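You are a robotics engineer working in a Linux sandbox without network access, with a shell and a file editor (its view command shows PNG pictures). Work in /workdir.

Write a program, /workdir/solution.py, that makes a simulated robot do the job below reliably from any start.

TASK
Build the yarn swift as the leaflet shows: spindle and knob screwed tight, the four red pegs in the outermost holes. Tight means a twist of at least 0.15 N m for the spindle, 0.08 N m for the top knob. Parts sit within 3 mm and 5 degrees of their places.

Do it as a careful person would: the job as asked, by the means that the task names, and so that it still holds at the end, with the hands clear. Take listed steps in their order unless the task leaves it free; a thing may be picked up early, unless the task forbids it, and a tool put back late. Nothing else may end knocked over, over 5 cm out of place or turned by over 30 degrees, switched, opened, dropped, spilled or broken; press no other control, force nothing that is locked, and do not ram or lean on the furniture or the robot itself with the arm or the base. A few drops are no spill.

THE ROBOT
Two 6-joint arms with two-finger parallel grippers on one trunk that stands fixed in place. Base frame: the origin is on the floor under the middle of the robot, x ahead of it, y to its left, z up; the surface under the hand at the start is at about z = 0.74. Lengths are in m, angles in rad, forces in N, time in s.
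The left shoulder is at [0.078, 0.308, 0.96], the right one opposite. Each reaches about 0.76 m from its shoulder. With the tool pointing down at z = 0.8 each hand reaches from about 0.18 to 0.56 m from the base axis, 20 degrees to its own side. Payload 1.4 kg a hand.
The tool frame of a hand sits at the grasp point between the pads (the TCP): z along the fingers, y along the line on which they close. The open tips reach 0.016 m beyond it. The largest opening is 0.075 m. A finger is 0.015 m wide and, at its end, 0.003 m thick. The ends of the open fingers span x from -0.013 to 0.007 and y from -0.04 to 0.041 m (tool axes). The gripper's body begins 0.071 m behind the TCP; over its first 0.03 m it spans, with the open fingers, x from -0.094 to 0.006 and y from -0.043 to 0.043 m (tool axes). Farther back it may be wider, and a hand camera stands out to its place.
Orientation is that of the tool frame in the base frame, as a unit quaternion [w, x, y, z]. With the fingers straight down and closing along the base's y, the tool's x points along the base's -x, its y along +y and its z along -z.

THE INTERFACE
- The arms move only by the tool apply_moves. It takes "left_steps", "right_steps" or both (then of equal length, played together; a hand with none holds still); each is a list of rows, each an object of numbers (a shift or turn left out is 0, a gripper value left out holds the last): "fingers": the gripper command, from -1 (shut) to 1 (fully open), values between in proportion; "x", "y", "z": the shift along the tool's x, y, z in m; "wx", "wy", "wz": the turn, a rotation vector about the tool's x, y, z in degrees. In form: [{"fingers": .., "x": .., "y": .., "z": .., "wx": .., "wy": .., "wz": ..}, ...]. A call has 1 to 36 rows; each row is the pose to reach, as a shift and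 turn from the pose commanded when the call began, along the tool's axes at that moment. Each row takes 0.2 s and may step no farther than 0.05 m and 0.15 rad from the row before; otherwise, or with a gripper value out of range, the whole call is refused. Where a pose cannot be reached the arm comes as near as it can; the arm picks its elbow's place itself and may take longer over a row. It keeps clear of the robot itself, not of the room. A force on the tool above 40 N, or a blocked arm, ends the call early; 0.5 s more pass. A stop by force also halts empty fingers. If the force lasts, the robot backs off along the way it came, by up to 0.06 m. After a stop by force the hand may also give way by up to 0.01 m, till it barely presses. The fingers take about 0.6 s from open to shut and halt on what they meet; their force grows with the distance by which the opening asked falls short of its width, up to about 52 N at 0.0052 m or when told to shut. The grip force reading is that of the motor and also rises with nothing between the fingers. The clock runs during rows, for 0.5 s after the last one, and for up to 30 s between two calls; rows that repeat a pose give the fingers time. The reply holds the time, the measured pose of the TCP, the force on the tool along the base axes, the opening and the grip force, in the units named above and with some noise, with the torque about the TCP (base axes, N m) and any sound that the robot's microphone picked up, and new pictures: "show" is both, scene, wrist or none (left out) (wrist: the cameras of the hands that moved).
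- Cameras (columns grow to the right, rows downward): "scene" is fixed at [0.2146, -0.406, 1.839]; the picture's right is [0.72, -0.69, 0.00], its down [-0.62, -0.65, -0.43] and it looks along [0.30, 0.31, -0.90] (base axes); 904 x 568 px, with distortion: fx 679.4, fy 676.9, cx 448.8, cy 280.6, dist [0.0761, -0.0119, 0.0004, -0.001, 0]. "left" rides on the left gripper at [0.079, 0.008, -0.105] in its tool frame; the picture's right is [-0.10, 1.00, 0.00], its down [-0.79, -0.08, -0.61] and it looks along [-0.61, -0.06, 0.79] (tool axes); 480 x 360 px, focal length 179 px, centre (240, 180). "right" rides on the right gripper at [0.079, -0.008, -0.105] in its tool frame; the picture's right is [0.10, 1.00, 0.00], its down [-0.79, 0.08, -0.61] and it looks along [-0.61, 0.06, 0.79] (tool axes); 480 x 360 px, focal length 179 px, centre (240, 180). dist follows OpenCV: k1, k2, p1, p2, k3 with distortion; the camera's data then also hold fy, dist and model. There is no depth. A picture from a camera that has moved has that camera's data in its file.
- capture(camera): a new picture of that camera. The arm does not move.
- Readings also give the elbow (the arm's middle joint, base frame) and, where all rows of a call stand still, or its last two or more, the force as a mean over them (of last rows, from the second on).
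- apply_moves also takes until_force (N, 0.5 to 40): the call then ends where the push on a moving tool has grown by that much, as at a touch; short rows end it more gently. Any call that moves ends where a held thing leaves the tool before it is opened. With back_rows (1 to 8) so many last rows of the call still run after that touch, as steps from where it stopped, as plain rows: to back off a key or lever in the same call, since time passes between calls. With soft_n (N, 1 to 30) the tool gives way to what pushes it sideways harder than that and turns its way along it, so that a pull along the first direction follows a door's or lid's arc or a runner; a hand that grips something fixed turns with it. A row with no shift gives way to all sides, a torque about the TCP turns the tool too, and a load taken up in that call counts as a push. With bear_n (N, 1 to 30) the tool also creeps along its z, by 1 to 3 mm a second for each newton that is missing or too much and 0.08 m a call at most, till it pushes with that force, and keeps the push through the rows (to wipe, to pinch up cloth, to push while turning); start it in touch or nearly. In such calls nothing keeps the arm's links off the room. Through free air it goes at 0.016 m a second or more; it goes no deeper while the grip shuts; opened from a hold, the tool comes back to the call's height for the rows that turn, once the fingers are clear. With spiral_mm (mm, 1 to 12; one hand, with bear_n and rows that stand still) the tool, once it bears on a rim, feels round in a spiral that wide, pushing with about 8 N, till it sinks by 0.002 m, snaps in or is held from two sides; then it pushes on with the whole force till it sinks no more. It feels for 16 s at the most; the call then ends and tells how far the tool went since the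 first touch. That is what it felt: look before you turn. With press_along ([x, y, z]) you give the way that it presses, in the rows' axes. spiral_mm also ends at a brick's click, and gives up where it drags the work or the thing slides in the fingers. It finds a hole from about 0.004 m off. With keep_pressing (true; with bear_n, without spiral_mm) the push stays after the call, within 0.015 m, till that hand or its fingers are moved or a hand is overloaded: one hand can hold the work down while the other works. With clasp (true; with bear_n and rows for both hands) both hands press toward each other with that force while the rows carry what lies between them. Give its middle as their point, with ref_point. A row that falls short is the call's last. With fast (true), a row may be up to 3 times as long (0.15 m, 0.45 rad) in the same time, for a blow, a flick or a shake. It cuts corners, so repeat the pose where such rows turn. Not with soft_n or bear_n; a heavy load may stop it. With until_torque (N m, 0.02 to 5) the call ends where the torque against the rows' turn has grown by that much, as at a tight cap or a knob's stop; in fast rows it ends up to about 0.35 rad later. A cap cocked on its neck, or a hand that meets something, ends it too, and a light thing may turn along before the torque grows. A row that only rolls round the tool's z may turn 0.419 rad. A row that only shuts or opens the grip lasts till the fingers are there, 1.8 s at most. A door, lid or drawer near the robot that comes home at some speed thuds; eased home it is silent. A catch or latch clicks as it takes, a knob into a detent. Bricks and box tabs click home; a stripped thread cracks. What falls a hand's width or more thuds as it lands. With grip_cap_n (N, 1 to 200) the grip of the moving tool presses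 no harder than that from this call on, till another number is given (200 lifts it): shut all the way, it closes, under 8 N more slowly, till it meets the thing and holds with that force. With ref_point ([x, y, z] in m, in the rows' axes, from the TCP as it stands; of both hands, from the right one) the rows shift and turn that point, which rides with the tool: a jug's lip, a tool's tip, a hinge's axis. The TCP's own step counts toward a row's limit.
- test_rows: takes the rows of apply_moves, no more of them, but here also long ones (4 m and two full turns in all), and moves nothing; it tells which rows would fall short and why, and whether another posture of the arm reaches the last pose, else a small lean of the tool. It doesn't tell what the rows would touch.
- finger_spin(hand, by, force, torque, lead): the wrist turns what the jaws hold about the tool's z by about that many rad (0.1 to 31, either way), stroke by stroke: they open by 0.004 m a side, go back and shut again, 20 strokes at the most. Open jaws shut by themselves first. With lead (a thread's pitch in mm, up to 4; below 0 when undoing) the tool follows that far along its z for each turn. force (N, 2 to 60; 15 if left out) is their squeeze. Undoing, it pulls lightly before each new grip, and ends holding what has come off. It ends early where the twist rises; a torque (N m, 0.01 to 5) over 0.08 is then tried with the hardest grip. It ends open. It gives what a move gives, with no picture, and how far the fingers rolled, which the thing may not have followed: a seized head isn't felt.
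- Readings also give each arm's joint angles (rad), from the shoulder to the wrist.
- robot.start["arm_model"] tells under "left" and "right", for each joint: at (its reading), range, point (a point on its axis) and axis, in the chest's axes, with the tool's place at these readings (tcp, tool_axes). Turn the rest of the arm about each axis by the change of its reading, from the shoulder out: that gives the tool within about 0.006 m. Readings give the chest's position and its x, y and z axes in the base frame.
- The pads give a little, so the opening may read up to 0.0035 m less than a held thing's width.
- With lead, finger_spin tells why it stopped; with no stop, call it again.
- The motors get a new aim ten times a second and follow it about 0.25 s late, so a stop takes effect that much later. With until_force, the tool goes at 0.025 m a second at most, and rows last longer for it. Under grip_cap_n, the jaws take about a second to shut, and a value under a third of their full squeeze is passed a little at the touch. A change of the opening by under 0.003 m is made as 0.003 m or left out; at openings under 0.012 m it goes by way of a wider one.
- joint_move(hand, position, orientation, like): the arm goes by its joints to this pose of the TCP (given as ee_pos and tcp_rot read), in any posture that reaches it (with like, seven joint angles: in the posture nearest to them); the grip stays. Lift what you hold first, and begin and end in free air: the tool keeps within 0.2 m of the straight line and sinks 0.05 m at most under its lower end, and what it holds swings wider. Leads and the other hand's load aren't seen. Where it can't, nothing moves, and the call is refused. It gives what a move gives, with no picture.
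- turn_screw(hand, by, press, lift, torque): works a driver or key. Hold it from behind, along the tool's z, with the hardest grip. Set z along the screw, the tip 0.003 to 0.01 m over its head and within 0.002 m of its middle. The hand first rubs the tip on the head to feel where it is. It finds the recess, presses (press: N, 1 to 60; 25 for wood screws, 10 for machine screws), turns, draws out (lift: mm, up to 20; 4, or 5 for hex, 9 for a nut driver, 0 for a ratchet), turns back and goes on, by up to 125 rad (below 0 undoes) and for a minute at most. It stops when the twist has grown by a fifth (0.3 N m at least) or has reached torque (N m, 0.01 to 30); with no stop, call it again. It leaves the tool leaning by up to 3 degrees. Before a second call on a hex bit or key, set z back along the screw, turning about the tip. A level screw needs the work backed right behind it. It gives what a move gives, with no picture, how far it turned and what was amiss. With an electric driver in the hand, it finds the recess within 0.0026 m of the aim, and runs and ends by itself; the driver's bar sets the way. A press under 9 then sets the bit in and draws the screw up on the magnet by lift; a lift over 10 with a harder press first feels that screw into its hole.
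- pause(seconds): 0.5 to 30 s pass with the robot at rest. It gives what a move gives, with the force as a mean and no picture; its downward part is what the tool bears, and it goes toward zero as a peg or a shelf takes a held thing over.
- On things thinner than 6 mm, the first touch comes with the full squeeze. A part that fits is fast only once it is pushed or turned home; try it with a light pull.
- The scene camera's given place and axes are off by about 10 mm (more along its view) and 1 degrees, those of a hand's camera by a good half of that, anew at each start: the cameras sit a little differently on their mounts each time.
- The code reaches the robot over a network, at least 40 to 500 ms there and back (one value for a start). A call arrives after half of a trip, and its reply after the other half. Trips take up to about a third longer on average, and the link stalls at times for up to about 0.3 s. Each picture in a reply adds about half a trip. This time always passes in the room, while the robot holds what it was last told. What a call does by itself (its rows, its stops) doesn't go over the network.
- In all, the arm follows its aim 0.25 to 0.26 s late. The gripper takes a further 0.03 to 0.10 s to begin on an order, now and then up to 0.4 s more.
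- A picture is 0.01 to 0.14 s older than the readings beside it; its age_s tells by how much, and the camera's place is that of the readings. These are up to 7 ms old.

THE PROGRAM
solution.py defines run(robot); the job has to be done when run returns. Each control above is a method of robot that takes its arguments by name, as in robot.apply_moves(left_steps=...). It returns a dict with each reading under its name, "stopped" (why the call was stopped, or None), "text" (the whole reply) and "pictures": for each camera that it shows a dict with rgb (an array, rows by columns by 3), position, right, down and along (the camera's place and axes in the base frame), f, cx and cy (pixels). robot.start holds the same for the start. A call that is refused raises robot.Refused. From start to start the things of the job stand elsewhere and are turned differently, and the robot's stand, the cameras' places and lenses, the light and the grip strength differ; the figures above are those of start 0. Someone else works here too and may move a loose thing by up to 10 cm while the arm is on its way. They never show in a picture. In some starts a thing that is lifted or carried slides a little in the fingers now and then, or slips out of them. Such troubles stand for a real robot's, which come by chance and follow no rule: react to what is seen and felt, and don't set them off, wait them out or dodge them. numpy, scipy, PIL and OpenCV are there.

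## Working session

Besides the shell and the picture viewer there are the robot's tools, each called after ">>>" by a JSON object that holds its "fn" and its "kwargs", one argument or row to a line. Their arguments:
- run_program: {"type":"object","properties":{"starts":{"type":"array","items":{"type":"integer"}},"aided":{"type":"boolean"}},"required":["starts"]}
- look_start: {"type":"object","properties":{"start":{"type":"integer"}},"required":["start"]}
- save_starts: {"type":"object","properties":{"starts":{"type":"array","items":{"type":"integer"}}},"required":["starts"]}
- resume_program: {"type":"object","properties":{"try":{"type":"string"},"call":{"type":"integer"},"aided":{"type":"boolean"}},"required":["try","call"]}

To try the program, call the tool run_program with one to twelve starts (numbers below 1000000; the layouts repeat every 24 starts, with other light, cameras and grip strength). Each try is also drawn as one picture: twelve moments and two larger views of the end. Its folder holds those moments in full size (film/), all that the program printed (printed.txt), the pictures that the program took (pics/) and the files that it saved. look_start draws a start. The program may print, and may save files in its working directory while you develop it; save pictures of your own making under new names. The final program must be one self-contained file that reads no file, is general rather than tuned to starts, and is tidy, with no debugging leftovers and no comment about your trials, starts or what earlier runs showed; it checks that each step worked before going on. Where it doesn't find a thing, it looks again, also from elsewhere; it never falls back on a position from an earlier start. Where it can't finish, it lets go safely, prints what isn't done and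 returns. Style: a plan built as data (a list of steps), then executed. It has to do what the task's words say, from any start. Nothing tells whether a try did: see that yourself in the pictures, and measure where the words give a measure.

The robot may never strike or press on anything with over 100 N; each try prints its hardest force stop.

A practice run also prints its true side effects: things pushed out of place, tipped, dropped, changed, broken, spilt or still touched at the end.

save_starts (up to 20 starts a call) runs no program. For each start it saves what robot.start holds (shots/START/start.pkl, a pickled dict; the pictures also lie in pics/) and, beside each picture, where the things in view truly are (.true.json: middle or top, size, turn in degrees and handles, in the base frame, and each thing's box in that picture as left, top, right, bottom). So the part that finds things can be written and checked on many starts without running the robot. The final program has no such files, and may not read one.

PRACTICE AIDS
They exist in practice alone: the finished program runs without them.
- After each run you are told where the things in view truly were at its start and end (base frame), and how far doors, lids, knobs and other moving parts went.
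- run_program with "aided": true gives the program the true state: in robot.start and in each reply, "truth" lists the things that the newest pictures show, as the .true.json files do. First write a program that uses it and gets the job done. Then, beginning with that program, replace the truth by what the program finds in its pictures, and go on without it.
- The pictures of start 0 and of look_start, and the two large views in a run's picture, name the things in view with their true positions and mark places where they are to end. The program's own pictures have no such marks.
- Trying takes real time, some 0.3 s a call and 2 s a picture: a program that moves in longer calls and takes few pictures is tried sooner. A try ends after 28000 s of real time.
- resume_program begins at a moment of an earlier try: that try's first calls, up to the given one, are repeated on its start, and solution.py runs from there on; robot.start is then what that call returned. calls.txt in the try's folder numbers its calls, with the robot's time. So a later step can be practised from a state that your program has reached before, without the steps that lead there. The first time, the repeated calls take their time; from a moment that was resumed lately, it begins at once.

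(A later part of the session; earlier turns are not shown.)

```bash
cd /workdir && cat src/a_geometry.py src/b_shapes.py
```

```text
"""Builds the yarn swift of the leaflet with two arms, guided by the cameras on the hands.

One Kalman filter holds the poses of all parts and the errors of the arms and their cameras. It is
corrected by matching the edges of simple solids to each picture. The steps in PLAN use it to grasp,
carry, fit and screw the parts, and each step checks its result before the next one begins.
"""
from contextlib import suppress
from dataclasses import dataclass, replace
from functools import cached_property
from itertools import product

import cv2
import numpy as np
from scipy.spatial.transform import Rotation

MM = 1e-3
DEG = np.pi / 180
UP = np.array([0.0, 0.0, 1.0])


class Trouble(Exception):
    """A step did not work out."""


class Lost(Trouble):
    """A part is not where it was thought to be."""

    def __init__(self, part):
        super().__init__(f"the {part.name} is not where it was")
        self.part = part


# ---------------------------------------------------------------------------------------------
# Frames
# ---------------------------------------------------------------------------------------------

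def rx(angle):
    c, s = np.cos(angle), np.sin(angle)
    return np.array([[1, 0, 0], [0, c, -s], [0, s, c]])


def ry(angle):
    c, s = np.cos(angle), np.sin(angle)
    return np.array([[c, 0, s], [0, 1, 0], [-s, 0, c]])


def rz(angle):
    c, s = np.cos(angle), np.sin(angle)
    return np.array([[c, -s, 0], [s, c, 0], [0, 0, 1]])


def frame(position=(0, 0, 0), rotation=np.eye(3)):
    pose = np.eye(4)
    pose[:3, :3], pose[:3, 3] = rotation, position
    return pose


def flat(x=0.0, y=0.0, z=0.0, yaw=0.0):
    return frame((x, y, z), rz(yaw))


def inv(pose):
    return frame(-pose[:3, 3] @ pose[:3, :3], pose[:3, :3].T)


def apply(pose, points):
    return np.asarray(points) @ pose[:3, :3].T + pose[:3, 3]


def nudge(step):
    """The pose that a shift and a rotation vector stand for."""
    return frame(step[:3], cv2.Rodrigues(np.array(step[3:], float))[0])


def twist(pose):
    """The shift and the rotation vector of a pose."""
    return np.r_[pose[:3, 3], Rotation.from_matrix(pose[:3, :3]).as_rotvec()]


def adjoint(pose):
    """Takes a small twist in a frame's own axes to the axes of its parent."""
    result = np.zeros((6, 6))
    result[:3, :3] = result[3:, 3:] = pose[:3, :3]
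    result[:3, 3:] = np.cross(pose[:3, 3], pose[:3, :3].T).T
    return result


def unit(vectors):
    return vectors / np.maximum(np.linalg.norm(vectors, axis=-1, keepdims=True), 1e-12)


def wrap(angle, period=2 * np.pi):
    return (angle + period / 2) % period - period / 2


def yaw_of(pose):
    return np.arctan2(pose[1, 0], pose[0, 0])


def tilt_of(pose):
    return np.arccos(np.clip(pose[2, 2], -1, 1))


def spread(x, y, z, about_x, about_y, about_z):
    """Standard deviations of a pose, given in mm and degrees."""
    return np.array([x * MM, y * MM, z * MM, about_x * DEG, about_y * DEG, about_z * DEG])


# ---------------------------------------------------------------------------------------------
# Arm kinematics
# ---------------------------------------------------------------------------------------------

SIDES = {"left": 1, "right": -1}
DOWN = np.diag([-1.0, 1.0, -1.0])
LOWEST = np.array([-2.5, -1.53, 0.5, -1.53, -1.5, -2.05])
HIGHEST = np.array([2.5, 2.05, 3.05, 1.535, 1.5, 2.05])
UPPER_ARM, FOREARM, ELBOW_BEND = 0.264, np.hypot(0.245, 0.06), np.arctan2(0.06, 0.245)
LINKS = np.array([[0, 0, 0], [0.02, 0, 0], [0, 0, UPPER_ARM], [0.245, 0, 0.06], [0, 0, -0.074], [0, 0, 0]])
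WRIST_TO_TOOL = np.array([-0.044, 0, -0.1663])


def shoulder(side):
    return np.array([0.06, 0.3 * SIDES[side], 0.96])


def pointing(yaw, lean):
    """The tool's axes with the fingers down, tilted by lean toward the heading yaw."""
    return rz(yaw) @ ry(-lean) @ DOWN


def forward(side, angles):
    """The tool's pose and, as columns, the twist that each joint gives it."""
    point, axes, screws = shoulder(side), np.eye(3), np.zeros((6, 6))
    turns = angles - np.array([0, 0, 1, 1, 0, 0]) * np.pi / 2
    for joint, about in enumerate((2, 1, 1, 1, 0, 2)):
        point = point + axes @ LINKS[joint]
        screws[:3, joint], screws[3:, joint] = point, axes[:, about]
        axes = axes @ (rx, ry, rz)[about](turns[joint])
    screws[:3] = np.cross(screws[:3].T, screws[3:].T).T
    return frame(point + axes @ WRIST_TO_TOOL, axes @ DOWN), screws


def backward(side, poses):
    """The joint angles for one tool pose or an array of them; a straight elbow where out of reach."""
    axes = poses[..., :3, :3] @ DOWN
    x, y, z = np.moveaxis(poses[..., :3, 3] - axes @ WRIST_TO_TOOL - shoulder(side), -1, 0)
    heading = np.arctan2(y, x)
    c, s = np.cos(heading)[..., None], np.sin(heading)[..., None]
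    ahead, across = c * axes[..., 0, :] + s * axes[..., 1, :], c * axes[..., 1, :] - s * axes[..., 0, :]
    pitch = np.arctan2(ahead[..., 2], axes[..., 2, 2])
    out = np.hypot(x, y) - LINKS[1, 0] - LINKS[4, 2] * np.sin(pitch)
    up = z - LINKS[4, 2] * np.cos(pitch)
    bend = np.arccos(np.clip((out ** 2 + up ** 2 - UPPER_ARM ** 2 - FOREARM ** 2) / (2 * UPPER_ARM * FOREARM), -1, 1))
    lift = np.arctan2(out, up) - np.arctan2(FOREARM * np.sin(bend), UPPER_ARM + FOREARM * np.cos(bend))
    elbow = bend + ELBOW_BEND
    return np.stack([heading, lift, elbow, pitch + np.pi - lift - elbow,
                     -np.arcsin(across[..., 2]), np.arctan2(across[..., 0], across[..., 1])], -1)


def slack(angles):
    """How far the joint nearest to its limit is from it. A nearly straight elbow soon runs out of way."""
    return np.minimum((angles - LOWEST) * [1, 1, 0.2, 1, 1, 1], HIGHEST - angles).min(-1)


# ---------------------------------------------------------------------------------------------
# Shapes
# ---------------------------------------------------------------------------------------------

UNKNOWN, FELT, TABLE, PINE, WALNUT, RED, WHITE, BRASS, BLACK, STEEL, HOLE, GRIPPER = range(12)
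# Brightness, warmth and greenness of each material against the felt, on a logarithmic scale.
COLOURS = np.array([[0, 0, 0], [0, 0, 0], [0.2, 0.13, 0.45], [0.45, 0.65, 0.18], [-0.1, 0.7, -0.05],
                    [-0.1, 1.05, -0.8], [0.85, 0.2, 0.05], [0.2, 1.25, 0.9], [-0.6, 0.1, 0],
                    [0, 0.1, 0], [-2, 0, 0], [-2, 0.05, 0]])
OUTER_HOLE, HOLE_PITCH = 0.19, 0.035


class Shape:
    """The convex solids and the sharp edges of a thing, given in mm in its own frame."""

    def __init__(self):
        self.lofts, self.cones, self.holes, self.lines, self.solids = [], [], [], [], []

    def line(self, *corners):
        for start, end in zip(corners, corners[1:]):
            self.lines.append(self.dotted(np.array(start) * MM, np.array(end) * MM))
        return self

    @staticmethod
    def dotted(start, end):
        count = max(1, int(np.linalg.norm(end - start) / MM))
        step = (end - start) / count
        return start + np.outer(np.arange(count) + 0.5, step), np.tile(step, (count, 1))

    def circle(self, x, z, radius):
        count = 4 * max(8, int(1.5 * radius))
        for quarter in np.split((np.arange(count) + 0.5) * 2 * np.pi / count, 4):
            c, s = radius * np.cos(quarter), radius * np.sin(quarter)
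            self.lines.append((np.c_[x + c, s, z + 0 * c] * MM, np.c_[-s, c, 0 * c] * 2 * np.pi / count * MM))
        return self

    def loft(self, low, high, material):
        """The solid between two level rectangles, each given as (x0, x1, y0, y1, z)."""
        low, high = np.array(low) * MM, np.array(high) * MM
        signs = np.array([-1, 1, -1, 1])
        slopes = (high[:4] - low[:4]) / (high[4] - low[4])
        normals = np.vstack([signs[:, None] * np.c_[[1, 1, 0, 0], [0, 0, 1, 1], -slopes], -UP, UP])
        limits = np.r_[signs * (low[:4] - slopes * low[4]), -low[4], high[4]]
        self.lofts.append((normals, limits, material))
        self.solids.append(np.array([point for x0, x1, y0, y1, z in np.linspace(low, high, 4)
                                     for point in product(np.linspace(x0, x1, 2 + int((x1 - x0) / 0.02)),
                                                          np.linspace(y0, y1, 2 + int((y1 - y0) / 0.02)), [z])]))
        return self

    def box(self, x, y, z, material):
        return self.loft((*x, *y, z[0]), (*x, *y, z[1]), material)

    def outline(self, corners, y):
        """The edges of a prism with these (x, z) corners."""
        for (x0, z0), (x1, z1) in zip(corners, corners[1:] + corners[:1]):
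            self.line((x1, y[0], z1), (x0, y[0], z0), (x0, y[1], z0), (x1, y[1], z1))
        return self

    def block(self, x, y, z, material):
        return self.box(x, y, z, material).outline([(x[0], z[0]), (x[1], z[0]), (x[1], z[1]), (x[0], z[1])], y)

    def lathe(self, profile, material):
        """A round solid about z with these (radius, z) corners."""
        for (r0, z0), (r1, z1) in zip(profile, profile[1:]):
            if z1 > z0:
                self.cones.append((np.array([z0, z1, r0, r1]) * MM, material))
                self.solids.append(np.array([(r * np.cos(angle), r * np.sin(angle), z) for r, z in ((r0, z0), (r1, z1))
                                             for angle in np.arange(0, 360, 30) * DEG]) * MM)
        for radius, z in profile:
            self.circle(0, z, radius)
        return self

    def hole(self, x, z, radius):
        self.holes.append(np.array([x, z, radius]) * MM)
        return self.circle(x, z, radius)

    @cached_property
    def cloud(self):
        return np.vstack(self.solids)

    @cached_property
    def corners(self):
        return np.array(list(product(*zip(self.cloud.min(0) - MM, self.cloud.max(0) + MM))))

    def edges(self, eye):
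        """Points on the edges as seen from eye, their steps along the edge and the edge's number."""
        lines = list(self.lines)
        for (z0, z1, r0, r1), _ in self.cones:
            sine = (r0 + (r1 - r0) * (eye[2] - z0) / (z1 - z0)) / max(np.hypot(eye[0], eye[1]), 1e-9)
            if abs(sine) < 1:
                for angle in np.arctan2(eye[1], eye[0]) + np.array([1, -1]) * np.arccos(sine):
                    out = np.array([np.cos(angle), np.sin(angle), 0])
                    lines.append(self.dotted(r0 * out + z0 * UP, r1 * out + z1 * UP))
        points, steps = zip(*lines)
        return np.vstack(points), np.vstack(steps), np.repeat(np.arange(len(lines)), [len(p) for p in points])

    def cast(self, eye, rays):
        """The depth, material and normal of the first surface on each ray from eye."""
        depth, material, normal = np.full(len(rays), np.inf), np.zeros(len(rays), int), np.zeros(rays.shape)

        def record(reached, hit, stuff):
            hit &= (reached > 0) & (reached < depth)
            depth[hit], material[hit] = reached[hit], stuff
            return hit

        with np.errstate(all="ignore"):
            for normals, limits, stuff in self.lofts:
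                rate = normals @ rays.T
                crossing = (limits - normals @ eye)[:, None] / rate
                entries = np.where(rate < 0, crossing, -np.inf)
                entry = entries.max(0)
                hit = record(entry, entry <= np.where(rate >= 0, crossing, np.inf).min(0), stuff)
                normal[hit] = unit(normals)[entries[:, hit].argmax(0)]
            for (z0, z1, r0, r1), stuff in self.cones:
                slope = (r1 - r0) / (z1 - z0)
                level = r0 + slope * (eye[2] - z0)
                a = rays[:, 0] ** 2 + rays[:, 1] ** 2 - (slope * rays[:, 2]) ** 2
                b = rays[:, :2] @ eye[:2] - level * slope * rays[:, 2]
                entry = (-b - np.sqrt(b * b - a * (eye[:2] @ eye[:2] - level ** 2))) / a
                hit = record(entry, abs(eye[2] + entry * rays[:, 2] - (z0 + z1) / 2) <= (z1 - z0) / 2, stuff)
                outward = unit(eye[:2] + entry[hit, None] * rays[hit, :2])
                normal[hit] = unit(np.c_[outward, np.full(len(outward), -slope)])
                for z, radius, facing in ((z0, r0, -1), (z1, r1, 1)):
                    if (eye[2] - z) * facing > 0:
                        entry = (z - eye[2]) / rays[:, 2]
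                        off = np.hypot(eye[0] + entry * rays[:, 0], eye[1] + entry * rays[:, 1])
                        normal[record(entry, off <= radius, stuff)] = facing * UP
            spots = eye + depth[:, None] * rays
            for x, z, radius in self.holes:
                material[(abs(spots[:, 2] - z) < 1e-5) & (np.hypot(spots[:, 0] - x, spots[:, 1]) < radius)] = HOLE
        return depth, material, normal


def lapped_bar(length, width, height, material, notch_up):
    """A bar along x with a half-lap notch that takes another of its kind."""
    end, notch, half, y = length / 2, width / 2 + 0.5, height / 2, (-width / 2, width / 2)
    whole, cut = (0, height) if notch_up else (height, 0)
    shape = Shape().box((-end, -notch), y, (0, height), material).box((notch, end), y, (0, height), material)
    shape.box((-notch, notch), y, sorted((whole, half)), material)
    return shape.outline([(-end, whole), (end, whole), (end, cut), (notch, cut), (notch, half),
                          (-notch, half), (-notch, cut), (-end, cut)], y)


def long_arm(notch_up):
    shape = lapped_bar(420, 28.2, 18, PINE, notch_up).hole(0, 9 if notch_up else 18, 5.7)
    for x in (OUTER_HOLE - HOLE_PITCH * np.arange(3)) / MM:
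        shape.hole(x, 18, 5).hole(-x, 18, 5)
    return shape


def finger(sign):
    """A finger in the tool's axes, with its gripping face at y = 0."""
    sections = [(-65, -94, 25), (-48.5, -70, 23.4), (-14, -27, 8.75), (1.5, -18.2, 5.2), (16, -5.3, 2.9)]
    rectangles = [(back, 6, *sorted((0, sign * thick)), z) for z, back, thick in sections]
    shape = Shape()
    for low, high in zip(rectangles, rectangles[1:]):
        shape.loft(low, high, GRIPPER)
    shape.line(*[(6, sign * thick, z) for z, _, thick in sections[1:]])
    return shape.line(*[(back, 0, z) for z, back, _ in sections[2:]])


FINGERS = {sign: finger(sign) for sign in (1, -1)}
PALM = Shape().box((-94, 7), (-45, 45), (-102, -56), GRIPPER).box((-80, -8), (-36, 36), (-200, -102), GRIPPER)
CAMERA = Shape().box((-16, 16), (-16, 16), (-32, -1), GRIPPER)
BOARD_X, BOARD_Y, BOARD_THICKNESS = 0.18, 0.37, 0.008
BOARD = Shape().block((-180, 180), (-370, 370), (-8, 0), FELT)
TABLE_TOP = Shape().box((-215, 400), (-520, 620), (-30, -8), TABLE)
# The holders that are fixed to the board, with their places on it.
HOLDERS = {
    "peg block": (flat(0.095, 0.2975), Shape().block((-55, 55), (-47.5, 47.5), (0, 14), PINE)),
    "spindle holder": (flat(0.13, 0.19), Shape().lathe([(20, 0), (20, 11)], PINE)),
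    "washer pin": (flat(-0.125, -0.27), Shape().lathe([(7, 0), (7, 9), (3.5, 9), (3.5, 17)], PINE)),
}
PEG_SEATS = [HOLDERS["peg block"][0] @ flat(x * MM, y * MM) for x in (-35, 35) for y in (-27.5, 27.5)]
# The room that is left to the leaflet behind the board and to the cloths beside it.
KEEP_OUT = Shape().box((-170, 120), (385, 650), (-8, 50), UNKNOWN)
for rise in range(0, 260, 30):
    KEEP_OUT.box((200 + rise / 2, 450), (-600, -35), (-8, rise + 15), UNKNOWN)
TRUNK = Shape().box((100, 150), (-560, 560), (740, 855), UNKNOWN)
PLAY = 0.014    # how much wider than a part the fingers open for it


@dataclass(frozen=True)
class Grip:
    """How the fingers hold an upright thing. Lengths are in mm, heights count from its underside."""
    girth: float            # how wide it is between the fingers
    tips: float             # the height of the fingertips
    waist: float            # the height of the middle of the grip
    offsets: tuple = (0,)   # how far along it from its middle the grip may lie

    @property
    def opening(self):
        return self.girth * MM + PLAY

    def fits(self, opening):
        return -4 < opening / MM - self.girth < 2.5


@dataclass(frozen=True)
class Kind:
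    """A sort of thing. Lengths are in mm."""
    shape: Shape
    material: int
    length: float           # its outline from above ...
    width: float
    level: float            # ... at the height where that shows best
    grip: Grip
    weight: float = 0       # in N

    @property
    def round(self):
        return self.length == self.width


FOOT = (WALNUT, 240, 40, 14, Grip(40, 3, 11, (-55, -38, 38, 55)), 1.3)
ARM = (PINE, 420, 28, 13, Grip(28, 2.5, 10, (-70, -50, -34, 34, 50, 70)), 1.1)
KINDS = {
    "studded foot": Kind(lapped_bar(240, 40, 20, WALNUT, True).lathe([(3, 10), (3, 31)], STEEL), *FOOT),
    "cross foot": Kind(lapped_bar(240, 40, 20, WALNUT, False).hole(0, 20, 3.6), *FOOT),
    "lower arm": Kind(long_arm(True), *ARM),
    "upper arm": Kind(long_arm(False), *ARM),
    "collar": Kind(Shape().lathe([(22, 0), (22, 40)], WALNUT).hole(0, 40, 5.4), WALNUT, 44, 44, 22, Grip(44, 10, 24), 0.4),
    "ring": Kind(Shape().lathe([(17, 0), (17, 8)], WHITE).hole(0, 8, 5.4), WHITE, 34, 34, 8, Grip(34, 1, 5)),
    "washer": Kind(Shape().lathe([(13.4, 0), (13.4, 3)], BRASS), BRASS, 27, 27, 2, Grip(27, -0.5, 1.5)),
    "knob": Kind(Shape().lathe([(15, 0), (15, 11), (13.8, 15), (9, 18), (1, 19)], BLACK), BLACK, 30, 30, 9, Grip(30, 2, 8)),
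    "spindle": Kind(Shape().lathe([(10, 0), (10, 19.7), (4.9, 25.5), (4.9, 70), (2.8, 70), (2.8, 80)], STEEL),
                    STEEL, 20, 20, 20, Grip(10, 34, 50), 0.8),
    "peg": Kind(Shape().lathe([(4.5, 0), (4.5, 20), (6.8, 20), (5.8, 81), (7.6, 87), (7.3, 92), (4.5, 95.5)], RED),
                RED, 15, 15, 90, Grip(13, 54, 70)),
}
```

```bash
cd /workdir && cat src/c_vision.py
```

```text
# ---------------------------------------------------------------------------------------------
# Pictures
# ---------------------------------------------------------------------------------------------

RANDOM = np.random.default_rng(0)


def colour(rgb):
    """Brightness, warmth and greenness, on the scale of COLOURS."""
    red, green, blue = np.moveaxis(np.log(np.maximum(rgb, 0) + 8), -1, 0)
    return np.stack([(red + green + blue) / 3, red - blue, 1.2 * (2 * green - red - blue)], -1)


def ramp(values, low, high):
    return np.clip((values - low) / (high - low), 0, 1)


def lookup(image, pixels, method=cv2.INTER_LINEAR):
    pixels = pixels.astype(np.float32)
    return cv2.remap(image, pixels[..., 0], pixels[..., 1], method, borderMode=cv2.BORDER_REPLICATE)


class Picture:
    def __init__(self, data):
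        self.rgb = data["rgb"].astype(np.float32)
        self.light = self.rgb ** 2 / 255
        self.focal = data["f"]
        self.centre = np.array([data["cx"], data["cy"]]) - 0.5
        self.size = np.array(self.rgb.shape[1::-1])

    def project(self, points):
        return points[..., :2] / np.maximum(points[..., 2:], 1e-6) * self.focal + self.centre

    def rays(self, pixels):
        return np.c_[(pixels - self.centre) / self.focal, np.ones(len(pixels))]

    def holds(self, pixels, border=5):
        return ((pixels > border) & (pixels < self.size - 1 - border)).all(-1)

    @cached_property
    def colours(self):
        """The colour of each pixel, with the tint of the grey things taken out."""
        colours = colour(cv2.GaussianBlur(self.rgb, (0, 0), 1.0))
        tint = np.array([-0.07, 0.02])
        for _ in range(3):
            tint = np.median(colours[(abs(colours[..., 1:] - tint) < [0.3, 0.2]).all(-1)][:, 1:], 0)
        return (colours - np.r_[0, tint]).astype(np.float32)

    def likeness(self, material):
        """How much each pixel looks like the material, and whether it tells at all."""
        bright, warm, green = np.moveaxis(self.colours, -1, 0)
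        wood, tells = ramp(warm, 0.25, 0.45), np.ones_like(warm)
        if material == TABLE:
            return ramp(green, 0.12, 0.3) * (1 - wood), 1 - wood
        if material == BRASS:
            return ramp(warm, 0.4, 0.7) * ramp(green, 0.25, 0.45), tells
        if material == WHITE:
            return bright / 0.8, 1 - wood
        if material == BLACK:
            return np.minimum(warm, 0.1) * 2 - bright / 0.8, 1 - wood
        return wood * ramp(green, 0.6, 0.4), tells


@dataclass
class Edges:
    """Points on the predicted edges in a picture, and the real edges found across each."""
    owner: np.ndarray
    along: np.ndarray       # the point's x in the frame of its owner
    crease: np.ndarray      # whether it lies between two faces of its owner
    pixels: np.ndarray
    normals: np.ndarray
    slopes: np.ndarray      # how far each state of the filter shifts the point, in pixels
    noise: np.ndarray
    weight: np.ndarray
    places: np.ndarray      # half-pixel steps across the edge, refined at the real edges
    strength: np.ndarray

    def __len__(self):
        return len(self.owner)

    def __getitem__(self, chosen):
        return Edges(*(values[chosen] for values in vars(self).values()))

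    def nearest(self, shift, blur):
        """The place of the best real edge near each shifted point, and how well it fits."""
        fit = self.strength * np.exp(-0.5 * ((self.places - shift[:, None]) / blur) ** 2)
        best = np.arange(len(self)), fit.argmax(1)
        return self.places[best], fit[best]

    def confirmed(self, step):
        return self.nearest(self.slopes @ step, 0.4 + self.noise[:, None])[1] > 0.35

    def search(self, cov, start):
        """The likely change of the state that lays most points on real edges, and their number."""
        root = np.linalg.cholesky(cov + 1e-14 * np.eye(len(cov)))
        effect = self.slopes @ root
        basis = root @ np.linalg.eigh(effect.T @ effect)[1][:, -7:]
        effect, shift = self.slopes @ basis, self.slopes @ start
        span = self.places.shape[1]
        steps = (np.arange(span) - span // 2) / 2
        rows = np.arange(len(self)) * (span + 2)
        best, mean, scatter = np.zeros(7), np.zeros(7), 1.5 * np.eye(7)
        first = np.clip(np.sqrt((effect ** 2).sum(1).mean()) / 2, 0.6, 4)
        for blur in np.geomspace(first, 0.6, int(3 + 2.5 * first)):
            kernel = np.exp(-0.5 * ((steps[:, None] - steps) / blur) ** 2)
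            table = np.pad(np.minimum(self.strength @ kernel, 1), ((0, 0), (1, 1))).ravel()
            trials = np.vstack([0 * best, best, RANDOM.multivariate_normal(mean, scatter, 250)])
            columns = np.clip(2 * (shift + trials @ effect.T) + span // 2 + 1.5, 0, span + 1).astype(int)
            scores = table[rows + columns].sum(1) - 0.5 * (trials ** 2).sum(1)
            elite = trials[np.argsort(-scores)[:25]]
            scatter = 0.25 * scatter + 0.75 * (elite - mean).T @ (elite - mean) / len(elite)
            best, mean = elite[0], elite.mean(0)
        step, _ = self.solve(cov, -start, start + basis @ best)
        return step, self.nearest(self.slopes @ step, 0.25 + self.noise[:, None])[1].sum()

    def solve(self, cov, gone, step):
        """A robust Kalman update from step on, for a state that lies by gone off its prior mean."""
        for blur in (1.0, 0.7, 0.5, 0.4):
            places, fit = self.nearest(self.slopes @ step, blur + self.noise[:, None])
            weighted = self.slopes.T * (self.weight * fit)
            after = np.linalg.solve(np.eye(len(cov)) + cov @ weighted @ self.slopes, cov)
            step = after @ (weighted @ (places + self.slopes @ gone)) - gone
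        return step, (after + after.T) / 2


def scan(picture, pixels, normals, materials, sides, reach):
    """Looks across predicted edges for real ones with the right change of colour."""
    steps = np.arange(-2 * reach - 5, 2 * reach + 6) / 2
    grid = pixels[:, None] + steps[:, None] * normals[:, None]
    along = (normals[:, ::-1] * [1, -1])[:, None]
    light = sum(lookup(picture.light, grid + k * along, cv2.INTER_CUBIC) for k in (-1, 0, 1)) / 3
    pairs = (light[:, 1:] + light[:, :-1]) / 2
    rise = np.linalg.norm(pairs[:, 5:-2] - pairs[:, 2:-5], axis=2)
    before, here, after = rise[:, :-2], rise[:, 1:-1], rise[:, 2:]
    places = steps[5:-5] + np.clip((before - after) / np.minimum(before - 2 * here + after, -1e-6), -1, 1) / 4
    shades = colour(np.sqrt(255 * np.maximum(pairs, 0)))
    change = shades[:, 9:] - shades[:, :-9]
    expected = COLOURS[materials[1]] - COLOURS[materials[0]]
    expected[:, 0] -= sides[1] * 1.0 - sides[0]
    hue = (expected[:, 1:] ** 2).sum(1, keepdims=True)
    by_hue = ramp((change[..., 1:] * expected[:, None, 1:]).sum(2) / np.maximum(hue, 1e-6), 0.15, 0.4)
    by_shade = ramp(change[..., 0] * np.sign(expected[:, :1]), 0.08, 0.3)
    by_any = ramp(np.linalg.norm(change, axis=2), 0.15, 0.5)
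    loose = np.isin(materials, (UNKNOWN, STEEL, WHITE)).any(0)
    plain = np.isin(materials, (HOLE, GRIPPER)).any(0) | (hue[:, 0] < 0.1)
    strength = np.select([(loose | plain & (abs(expected[:, 0]) < 0.35))[:, None], plain[:, None]],
                         [by_any, by_shade], by_hue)
    strongest = cv2.dilate(here, np.ones((1, 9)))
    return places, strength * ((here >= before) & (here > after)) * ramp(here / (strongest + 1e-6), 0.4, 0.9)


# ---------------------------------------------------------------------------------------------
# The estimate of the world
# ---------------------------------------------------------------------------------------------

class Node:
    """A frame with a pose in its parent. Its error, a twist in its own axes, is part of the filter."""

    def __init__(self, name, parent, pose, shape=None, kind=None):
        self.name, self.parent, self.pose, self.kind = name, parent, pose, kind
        self.shape = kind.shape if kind else shape
        self.states = None
        self.stray = None       # how it may get displaced unnoticed, as a covariance
        self.play = None        # how far it may wander from one picture to the next, as standard deviations
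        self.steady = False     # whether pictures serve only to tell that it has not strayed
        self.known = True

    def world(self):
        return self.parent.world() @ self.pose if self.parent else self.pose

    def under(self, node):
        return self is node or self.parent is not None and self.parent.under(node)

    def motions(self):
        return adjoint(self.world())

    def correct(self, step):
        self.pose = self.pose @ nudge(step)


class Tool(Node):
    """A tool frame at the end of joints whose readings are off by a lasting and a passing error."""
    OFFSETS = np.array([0.012, 0.01, 0.01, 0.04, 0.035, 0.035])
    WOBBLE = np.array([0.004, 0.003, 0.003, 0.005, 0.004, 0.004])

    def __init__(self, side, parent, angles):
        super().__init__(side, parent, None, PALM)
        self.angles, self.errors = angles, np.zeros(12)
        self.errors[3] = 0.05
        self.correct(0)

    def offsets(self):
        return self.errors[:6] + self.errors[6:]

    def motions(self):
        return np.tile(adjoint(self.parent.world()) @ self.screws, 2)

    def correct(self, step):
        self.errors = self.errors + step
        self.pose, self.screws = forward(self.name, self.angles + self.offsets())


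class Sighting:
    """The edge points of a thing that a picture should show, and those of them that it does."""

    def __init__(self, along=(), hits=(), strayed=False):
        self.along, self.hits, self.strayed = np.array(along), np.array(hits), strayed
        self.count = len(hits)
        self.share = self.hits.mean() if self.count else 0.0
        self.score = self.count * (2 * self.share - 1)

    def missing(self, kind):
        """Whether so little of the thing shows that it cannot be there. Bright steel never shows well."""
        return self.count >= 20 and self.share < (0.25 if kind.material == STEEL else 0.4)

    def within(self, distance):
        """The same for the points that are no farther than this along the thing from its middle."""
        near = abs(self.along) < distance
        return Sighting(self.along[near], self.hits[near])


class World:
    """Where everything is, in the frame of the work board: the origin lies in the middle of its top."""

    def __init__(self):
        self.nodes, self.cov = [], np.zeros((0, 0))
        self.board = self.add(Node("board", None, np.eye(4), BOARD))
        self.table = self.add(Node("table", self.board, np.eye(4), TABLE_TOP))
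        self.holders = [self.add(Node(name, self.board, *holder)) for name, holder in HOLDERS.items()]
        self.trunk = self.add(Node("trunk", None, flat(-0.43, -0.06, -0.748)), spread(60, 100, 3, 0.1, 0.1, 2.5))

    def add(self, node, sigmas=None):
        self.nodes.append(node)
        if sigmas is not None:
            node.states = slice(len(self.cov), len(self.cov) + len(sigmas))
            self.cov = np.pad(self.cov, (0, len(sigmas)))
            self.loosen(node, sigmas)
        return node

    def bodies(self):
        return [node for node in self.nodes if node.shape and node.known]

    def memory(self):
        return self.cov.copy(), [dict(vars(node)) for node in self.nodes]

    def recall(self, memory):
        self.cov = memory[0].copy()
        for node, state in zip(self.nodes, memory[1]):
            vars(node).update(state)

    def jacobian(self, node):
        """The twist of a node for each state of the filter."""
        result = np.zeros((6, len(self.cov)))
        while node:
            if node.states:
                result[:, node.states] = node.motions()
            node = node.parent
        return result

    def correct(self, step):
        for node in self.nodes:
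            if node.states:
                node.correct(step[node.states])

    def widened(self, cov, node, extra):
        cov = cov.copy()
        cov[node.states, node.states] += extra
        return cov

    def loosen(self, node, sigmas):
        self.cov = self.widened(self.cov, node, np.diag(sigmas ** 2))

    def reset(self, node, parent, pose, sigmas):
        """Forgets what was known of a node and puts it somewhere anew."""
        node.parent, node.pose, node.known, node.steady, node.play = parent, pose, True, False, None
        self.cov[node.states] = self.cov[:, node.states] = 0
        self.loosen(node, sigmas)

    def reparent(self, node, parent):
        """Lets a node move with another parent from now on."""
        change = np.eye(len(self.cov))
        change[node.states] = adjoint(inv(node.world())) @ (self.jacobian(node) - self.jacobian(parent))
        self.cov = change @ self.cov @ change.T
        node.parent, node.pose, node.steady, node.play = parent, inv(parent.world()) @ node.world(), False, None

    def relative(self, node, other, axes):
        """The twist of node against other, in the frame axes, for each state of the filter."""
        return adjoint(inv(axes)) @ (self.jacobian(node) - self.jacobian(other))

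    def inform(self, slopes, misses, sigmas):
        """A Kalman update with something that is known apart from the pictures."""
        gain = np.linalg.solve(slopes @ self.cov @ slopes.T + np.diag(np.square(sigmas)), slopes @ self.cov).T
        self.correct(gain @ misses)
        self.cov = self.cov - gain @ slopes @ self.cov

    def move(self, tool, angles):
        """Takes new joint readings; the passing errors change the more, the farther the arm went."""
        passing = slice(tool.states.start + 6, tool.states.stop)
        kept = np.exp(-abs(angles - tool.angles).max() / 0.25)
        self.cov[passing] *= kept
        self.cov[:, passing] *= kept
        self.cov[passing, passing] += np.diag(tool.WOBBLE ** 2 * (1.2 - kept ** 2))
        tool.angles = angles
        tool.correct(np.r_[np.zeros(6), (kept - 1) * tool.errors[6:]])

    def cast(self, view, rays, bodies):
        """What the rays of a camera at view meet first: depth, material, normal and the node's number."""
        depth, material = np.full(len(rays), np.inf), np.zeros(len(rays), int)
        normal, owner = np.zeros(rays.shape), np.full(len(rays), -1)
        for node in bodies:
            pose = node.world()
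            seen = inv(view) @ pose
            corners = apply(seen, node.shape.corners)
            bounds = corners[:, :2] / np.maximum(corners[:, 2:], 1e-4)
            near = np.flatnonzero(((rays[:, :2] >= bounds.min(0)) & (rays[:, :2] <= bounds.max(0))).all(1))
            if len(near) and corners[:, 2].max() > 0:
                found = node.shape.cast(inv(seen)[:3, 3], rays[near] @ seen[:3, :3])
                first = found[0] < depth[near]
                hit = near[first]
                depth[hit], material[hit], owner[hit] = found[0][first], found[1][first], self.nodes.index(node)
                normal[hit] = found[2][first] @ pose[:3, :3].T
        return depth, material, normal, owner

    def outlines(self, picture, view, nodes):
        """Evenly spaced points on the edges of the nodes that fall into the picture."""
        rows = [np.zeros((0, 8))]
        for node in nodes:
            seen = inv(view) @ node.world()
            own, steps, lines = node.shape.edges(inv(seen)[:3, 3])
            points = apply(seen, own)
            pixels = picture.project(points)
            steps = picture.project(points + steps @ seen[:3, :3].T) - pixels
            spacing = 6 if node is self.board else 1.5 if node.shape.corners.max() < 0.1 else 3
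            passed = np.cumsum(np.minimum(np.linalg.norm(steps, axis=1) / spacing, 1)).astype(int)
            kept = (np.diff(passed, prepend=0) > 0) & picture.holds(pixels) & (points[:, 2] > 0.02)
            number = self.nodes.index(node)
            rows.append(np.c_[points, unit(steps[:, ::-1]) * [-1, 1], own[:, 0], 0 * lines + number,
                              lines + 1000 * number][kept])
        rows = np.vstack(rows)
        return rows[:, :3], rows[:, 3:5], rows[:, 5], rows[:, 6].astype(int), rows[:, 7].astype(int)

    def edges(self, picture, camera, nodes, reach=10):
        """The edges of the nodes that the camera should see, matched with the picture."""
        view = camera.world()
        points, normals, along, owner, lines = self.outlines(picture, view, nodes)
        pixels = picture.project(points)
        rays = picture.rays(np.vstack([pixels + k * normals for k in (-2.6, -0.5, 0, 0.5, 2.6)]))
        depth, material, facing, met = (values.reshape(5, len(points), *values.shape[1:])
                                        for values in self.cast(view, rays, self.bodies()))
        own, side = met == owner, facing[..., 2] < 0.6
        alike = (material[:, None] == material) & ((facing[:, None] * facing).sum(-1) > 0.5 * np.isfinite(depth) - 0.01)
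        crowded = ~(alike[0, 1] & alike[3, 4])
        border = material[1] != material[3]
        fringe = border & (own[[1, 3]] & side[[1, 3]] & own[[0, 4]] & ~side[[0, 4]]).any(0)
        grounded = border & (own[[0, 4]] & side[[0, 4]] & (depth[[4, 0]] < depth[2] + 0.008)).any(0)
        outline = (own | (depth > points[:, 2] - 0.005)).all(0) & (material[0] != material[4]) & ~fringe
        crease = own.all(0) & ~border & ~crowded & (material[0] != BRASS)
        kept = (depth[2] > points[:, 2] - MM) & own[[1, 3]].any(0) & ~alike[1, 3] & (outline | crease)
        if not kept.any():
            return Edges(owner[kept], along[kept], kept[kept], *np.zeros((2, 0, 2)), np.zeros((0, len(self.cov))),
                         *np.zeros((2, 0)), *np.zeros((2, 0, 1)))
        noise = np.where(crowded | grounded | (material == STEEL).any(0), 0.55, 0.25)[kept]
        points, pixels, normals, along, crease, owner, lines = (
            values[kept] for values in (points, pixels, normals, along, crease, owner, lines))
        material, sides = material[[0, 4]][:, kept], side[[0, 4]][:, kept]
        noise[owner == self.nodes.index(self.board)] = 0.6
        _, line, counts = np.unique(lines, return_inverse=True, return_counts=True)
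        pull = np.c_[normals, -(normals * points[:, :2]).sum(1) / points[:, 2]] * picture.focal / points[:, 2:]
        pull, slopes = np.c_[pull, np.cross(points, pull)], np.zeros((len(points), len(self.cov)))
        for number in np.unique(owner):
            slopes[owner == number] = pull[owner == number] @ self.relative(self.nodes[number], camera, view)
        return Edges(owner, along, crease, pixels, normals, slopes, noise, 1 / (noise ** 2 * (1 + 0.12 * counts[line])),
                     *scan(picture, pixels, normals, material, sides, reach))

    def locate(self, picture, camera, nodes):
        """Brings the camera's pose near enough to the truth that single edges can be told apart."""
        def agreement():
            edges = self.edges(picture, camera, nodes)
            return edges.confirmed(edges.search(self.cov, np.zeros(len(self.cov)))[0]).mean() if len(edges) > 60 else 1

        before, memory = agreement(), self.memory()
        for doubt in (0.004, 0.012, 0.03) if before < 0.7 else ():
            self.loosen(camera.parent, np.repeat([0, doubt], 6))
            self.adjust(picture, camera, nodes, self.cov, (30, 12))
            if agreement() > max(before + 0.15, 0.65):
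                return
            self.recall(memory)

    def observe(self, picture, camera, focus=()):
        """Corrects the estimate with a picture, and tells how well each part in it was seen."""
        nodes = [self.board, *self.holders] + [node for node in self.bodies() if node.kind]
        for node in nodes:
            if node.play is not None:
                self.loosen(node, node.play)
        self.locate(picture, camera, [node for node in nodes if node.under(self.board)])
        edges = self.edges(picture, camera, nodes)
        prior, strayed = self.cov, set()
        step = still = np.zeros(len(prior))

        def members(node, apart):
            inner = [other for other in apart if other.under(node) and other is not node]
            return np.isin(edges.owner, [number for number, other in enumerate(self.nodes)
                                         if other.under(node) and not any(map(other.under, inner))])

        used = members(self.board, focus)
        if used.any():
            step, _ = edges[used].search(prior, step)
        step, cov = edges[used].solve(prior, still, step)
        movable = [node for node in nodes if node in focus or node.stray is not None]
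        for node in sorted(movable, key=lambda node: not any(map(node.under, focus))):
            chosen = members(node, movable)
            part = edges[chosen]
            if len(part) < 10 or used[chosen].all() and (len(part) < 30 or part.confirmed(step).mean() > 0.6):
                continue
            near, score = part.search(cov, step)
            if node.stray is not None:
                wider, better = part.search(self.widened(cov, node, node.stray), near)
                if better > score + 3 + 0.1 * len(part) and part.confirmed(wider).mean() > 0.5:
                    prior, near = self.widened(prior, node, node.stray), wider
                    strayed.add(node)
            if node in strayed or not node.steady:
                used |= chosen
                step, cov = edges[used].solve(prior, still, near)
        self.correct(step)
        if len(edges) and abs(edges.slopes @ step).max() > 1:
            edges = self.edges(picture, camera, nodes, reach=3)
            idle = [number for number, node in enumerate(self.nodes) if node.steady and node not in strayed]
            step, cov = edges[~np.isin(edges.owner, idle)].solve(prior, step, still)
            self.correct(step)
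        self.cov = cov
        confirmed = edges.confirmed(step) if len(edges) else edges.noise
        shown = {node: (edges.owner == self.nodes.index(node)) & ~edges.crease for node in nodes}
        return {node: Sighting(edges.along[own], confirmed[own], node in strayed) for node, own in shown.items()}

    def adjust(self, picture, camera, nodes, cov, reaches):
        """Fits the edges of some nodes alone, from afar; returns the covariance after it."""
        gone = step = np.zeros(len(cov))
        for reach in reaches:
            edges = self.edges(picture, camera, nodes, reach)
            if len(edges) < 10:
                return cov, Sighting()
            step = edges.search(cov * (reach / reaches[0]) ** 2, 0 * step)[0] if reach > 3 else 0 * step
            step, after = edges.solve(cov, gone, step)
            self.correct(step)
            gone = gone + step
        return after, Sighting(edges.along, edges.confirmed(step))

    def register(self, picture, camera):
        """Lays the board's outline on the border between the felt and the table, from any first guess."""
        view = camera.world()
        pixels = RANDOM.uniform(0, picture.size - 1, (4000, 2))
        green, tells = (lookup(image, pixels[None])[0] for image in picture.likeness(TABLE))
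        rays = picture.rays(pixels)
        free = np.isinf(self.cast(view, rays, [node for node in self.bodies() if not node.under(self.board)])[0])
        kept = free & (tells > 0.9) & (rays @ view[2, :3] < -0.45)
        rays, green = rays[kept], green[kept]
        slopes = self.relative(camera, self.board, view)
        prior = slopes @ self.cov @ slopes.T
        mean, scatter = np.zeros(6), prior
        for soft in np.geomspace(0.02, 0.002, 16):
            trials = RANDOM.multivariate_normal(mean, scatter, 300)
            eyes = apply(view, trials[:, :3])[:, :, None]
            aims = view[:3, :3] @ Rotation.from_rotvec(trials[:, 3:]).as_matrix() @ rays.T
            spots = eyes - aims * eyes[:, 2:] / np.minimum(aims[:, 2:], -0.05)
            beyond = np.maximum(abs(spots[:, 0]) - BOARD_X, abs(spots[:, 1]) - BOARD_Y)
            inside = ramp(beyond, soft, -soft)
            scores = (inside * (0.5 - 2 * green) - (1 - inside) * (1 - green) * ramp(beyond, 0.04, 0.025)).sum(1)
            elite = trials[np.argsort((trials @ np.linalg.inv(prior) * trials).sum(1) - scores)[:30]]
            scatter = 0.3 * scatter + 0.7 * (elite - mean).T @ (elite - mean) / len(elite)
            mean = elite.mean(0)
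        self.inform(slopes, mean, spread(5, 5, 5, 0.8, 0.8, 0.8))
        self.cov, seen = self.adjust(picture, camera, [self.board], self.cov, (8, 3))
        return seen

    def lying(self, x, y, yaw=0.0):
        """The pose of a thing that rests at this place on the board, or on the table beside it."""
        beside = abs(x) > BOARD_X or abs(y) > BOARD_Y
        return flat(x, y, -BOARD_THICKNESS * beside, yaw)

    def candidates(self, picture, camera, node):
        """Places on the board where a patch of the node's colour and size shows, the best first."""
        kind = node.kind
        cell = max(3, kind.length / 70) * MM
        xs, ys = np.arange(-0.215, 0.28, cell), np.arange(-0.56, 0.5, cell)
        grid = np.stack(np.meshgrid(xs, ys, [kind.level * MM], indexing="ij"), -1)[:, :, 0]
        pixels = picture.project(apply(inv(camera.world()), grid))
        shown = picture.holds(pixels, 1)
        others = [other for other in self.bodies() if other not in (node, self.board, self.table)]
        shown[shown] = np.isinf(self.cast(camera.world(), picture.rays(pixels[shown]), others)[0])
        like, tells = (lookup(image, pixels) for image in picture.likeness(kind.material))
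        tells = tells * shown
        half = int((kind.length / 2 + 18) * MM / cell)
        u, v = np.mgrid[-half:half + 1, -half:half + 1] * cell / MM

        def mean(weights):
            kernel = (weights / weights.sum()).astype(np.float32)
            total, seen = (cv2.filter2D(image, -1, kernel, borderType=cv2.BORDER_CONSTANT) for image in (like * tells, tells))
            return total / np.maximum(seen, 0.01), seen

        best, turn = np.zeros(shown.shape), np.zeros(shown.shape)
        for yaw in [0] if kind.round else np.arange(0, np.pi, 16 / kind.length):
            along, across = u * np.cos(yaw) + v * np.sin(yaw), v * np.cos(yaw) - u * np.sin(yaw)
            if kind.round:
                beyond, weight = np.hypot(u, v) - kind.width / 2, 1.0
                sectors = [np.cos(np.arctan2(v, u) - angle) > 0.7 for angle in np.arange(0, 360, 60) * DEG]
            else:
                beyond = np.maximum(abs(along) - kind.length / 2, abs(across) - kind.width / 2)
                weight, sectors = 1.0 + 4 * (abs(along) > kind.length / 2 - 15), [True]
            inner, seen = mean(weight * (beyond < -1))
            outer = np.sort([mean(weight * sector * (beyond > 3) * (beyond < 14))[0] for sector in sectors], 0)
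            score = (inner - outer[len(outer) // 2:].mean(0)) * ramp(seen, 0.4, 0.75)
            turn[score > best], best = yaw, np.maximum(best, score)
        peaks = np.argwhere((best > 0.15) & (best == cv2.dilate(best, np.ones((11, 11)))))
        peaks = sorted(map(tuple, peaks), key=lambda peak: -best[peak])[:6]
        return [self.lying(*grid[peak][:2], turn[peak]) for peak in peaks]

    def try_at(self, picture, camera, node, parent, pose, sigmas, shape=None):
        """Fits one node near a pose without changing the estimate; returns the fitted pose and its sighting."""
        memory = self.memory()
        node.parent, node.pose, node.known, node.shape = parent, pose, True, shape or node.shape
        _, seen = self.adjust(picture, camera, [node], self.widened(0 * self.cov, node, np.diag(sigmas ** 2)), (10, 5, 3))
        pose = node.pose
        self.recall(memory)
        return pose, seen
```

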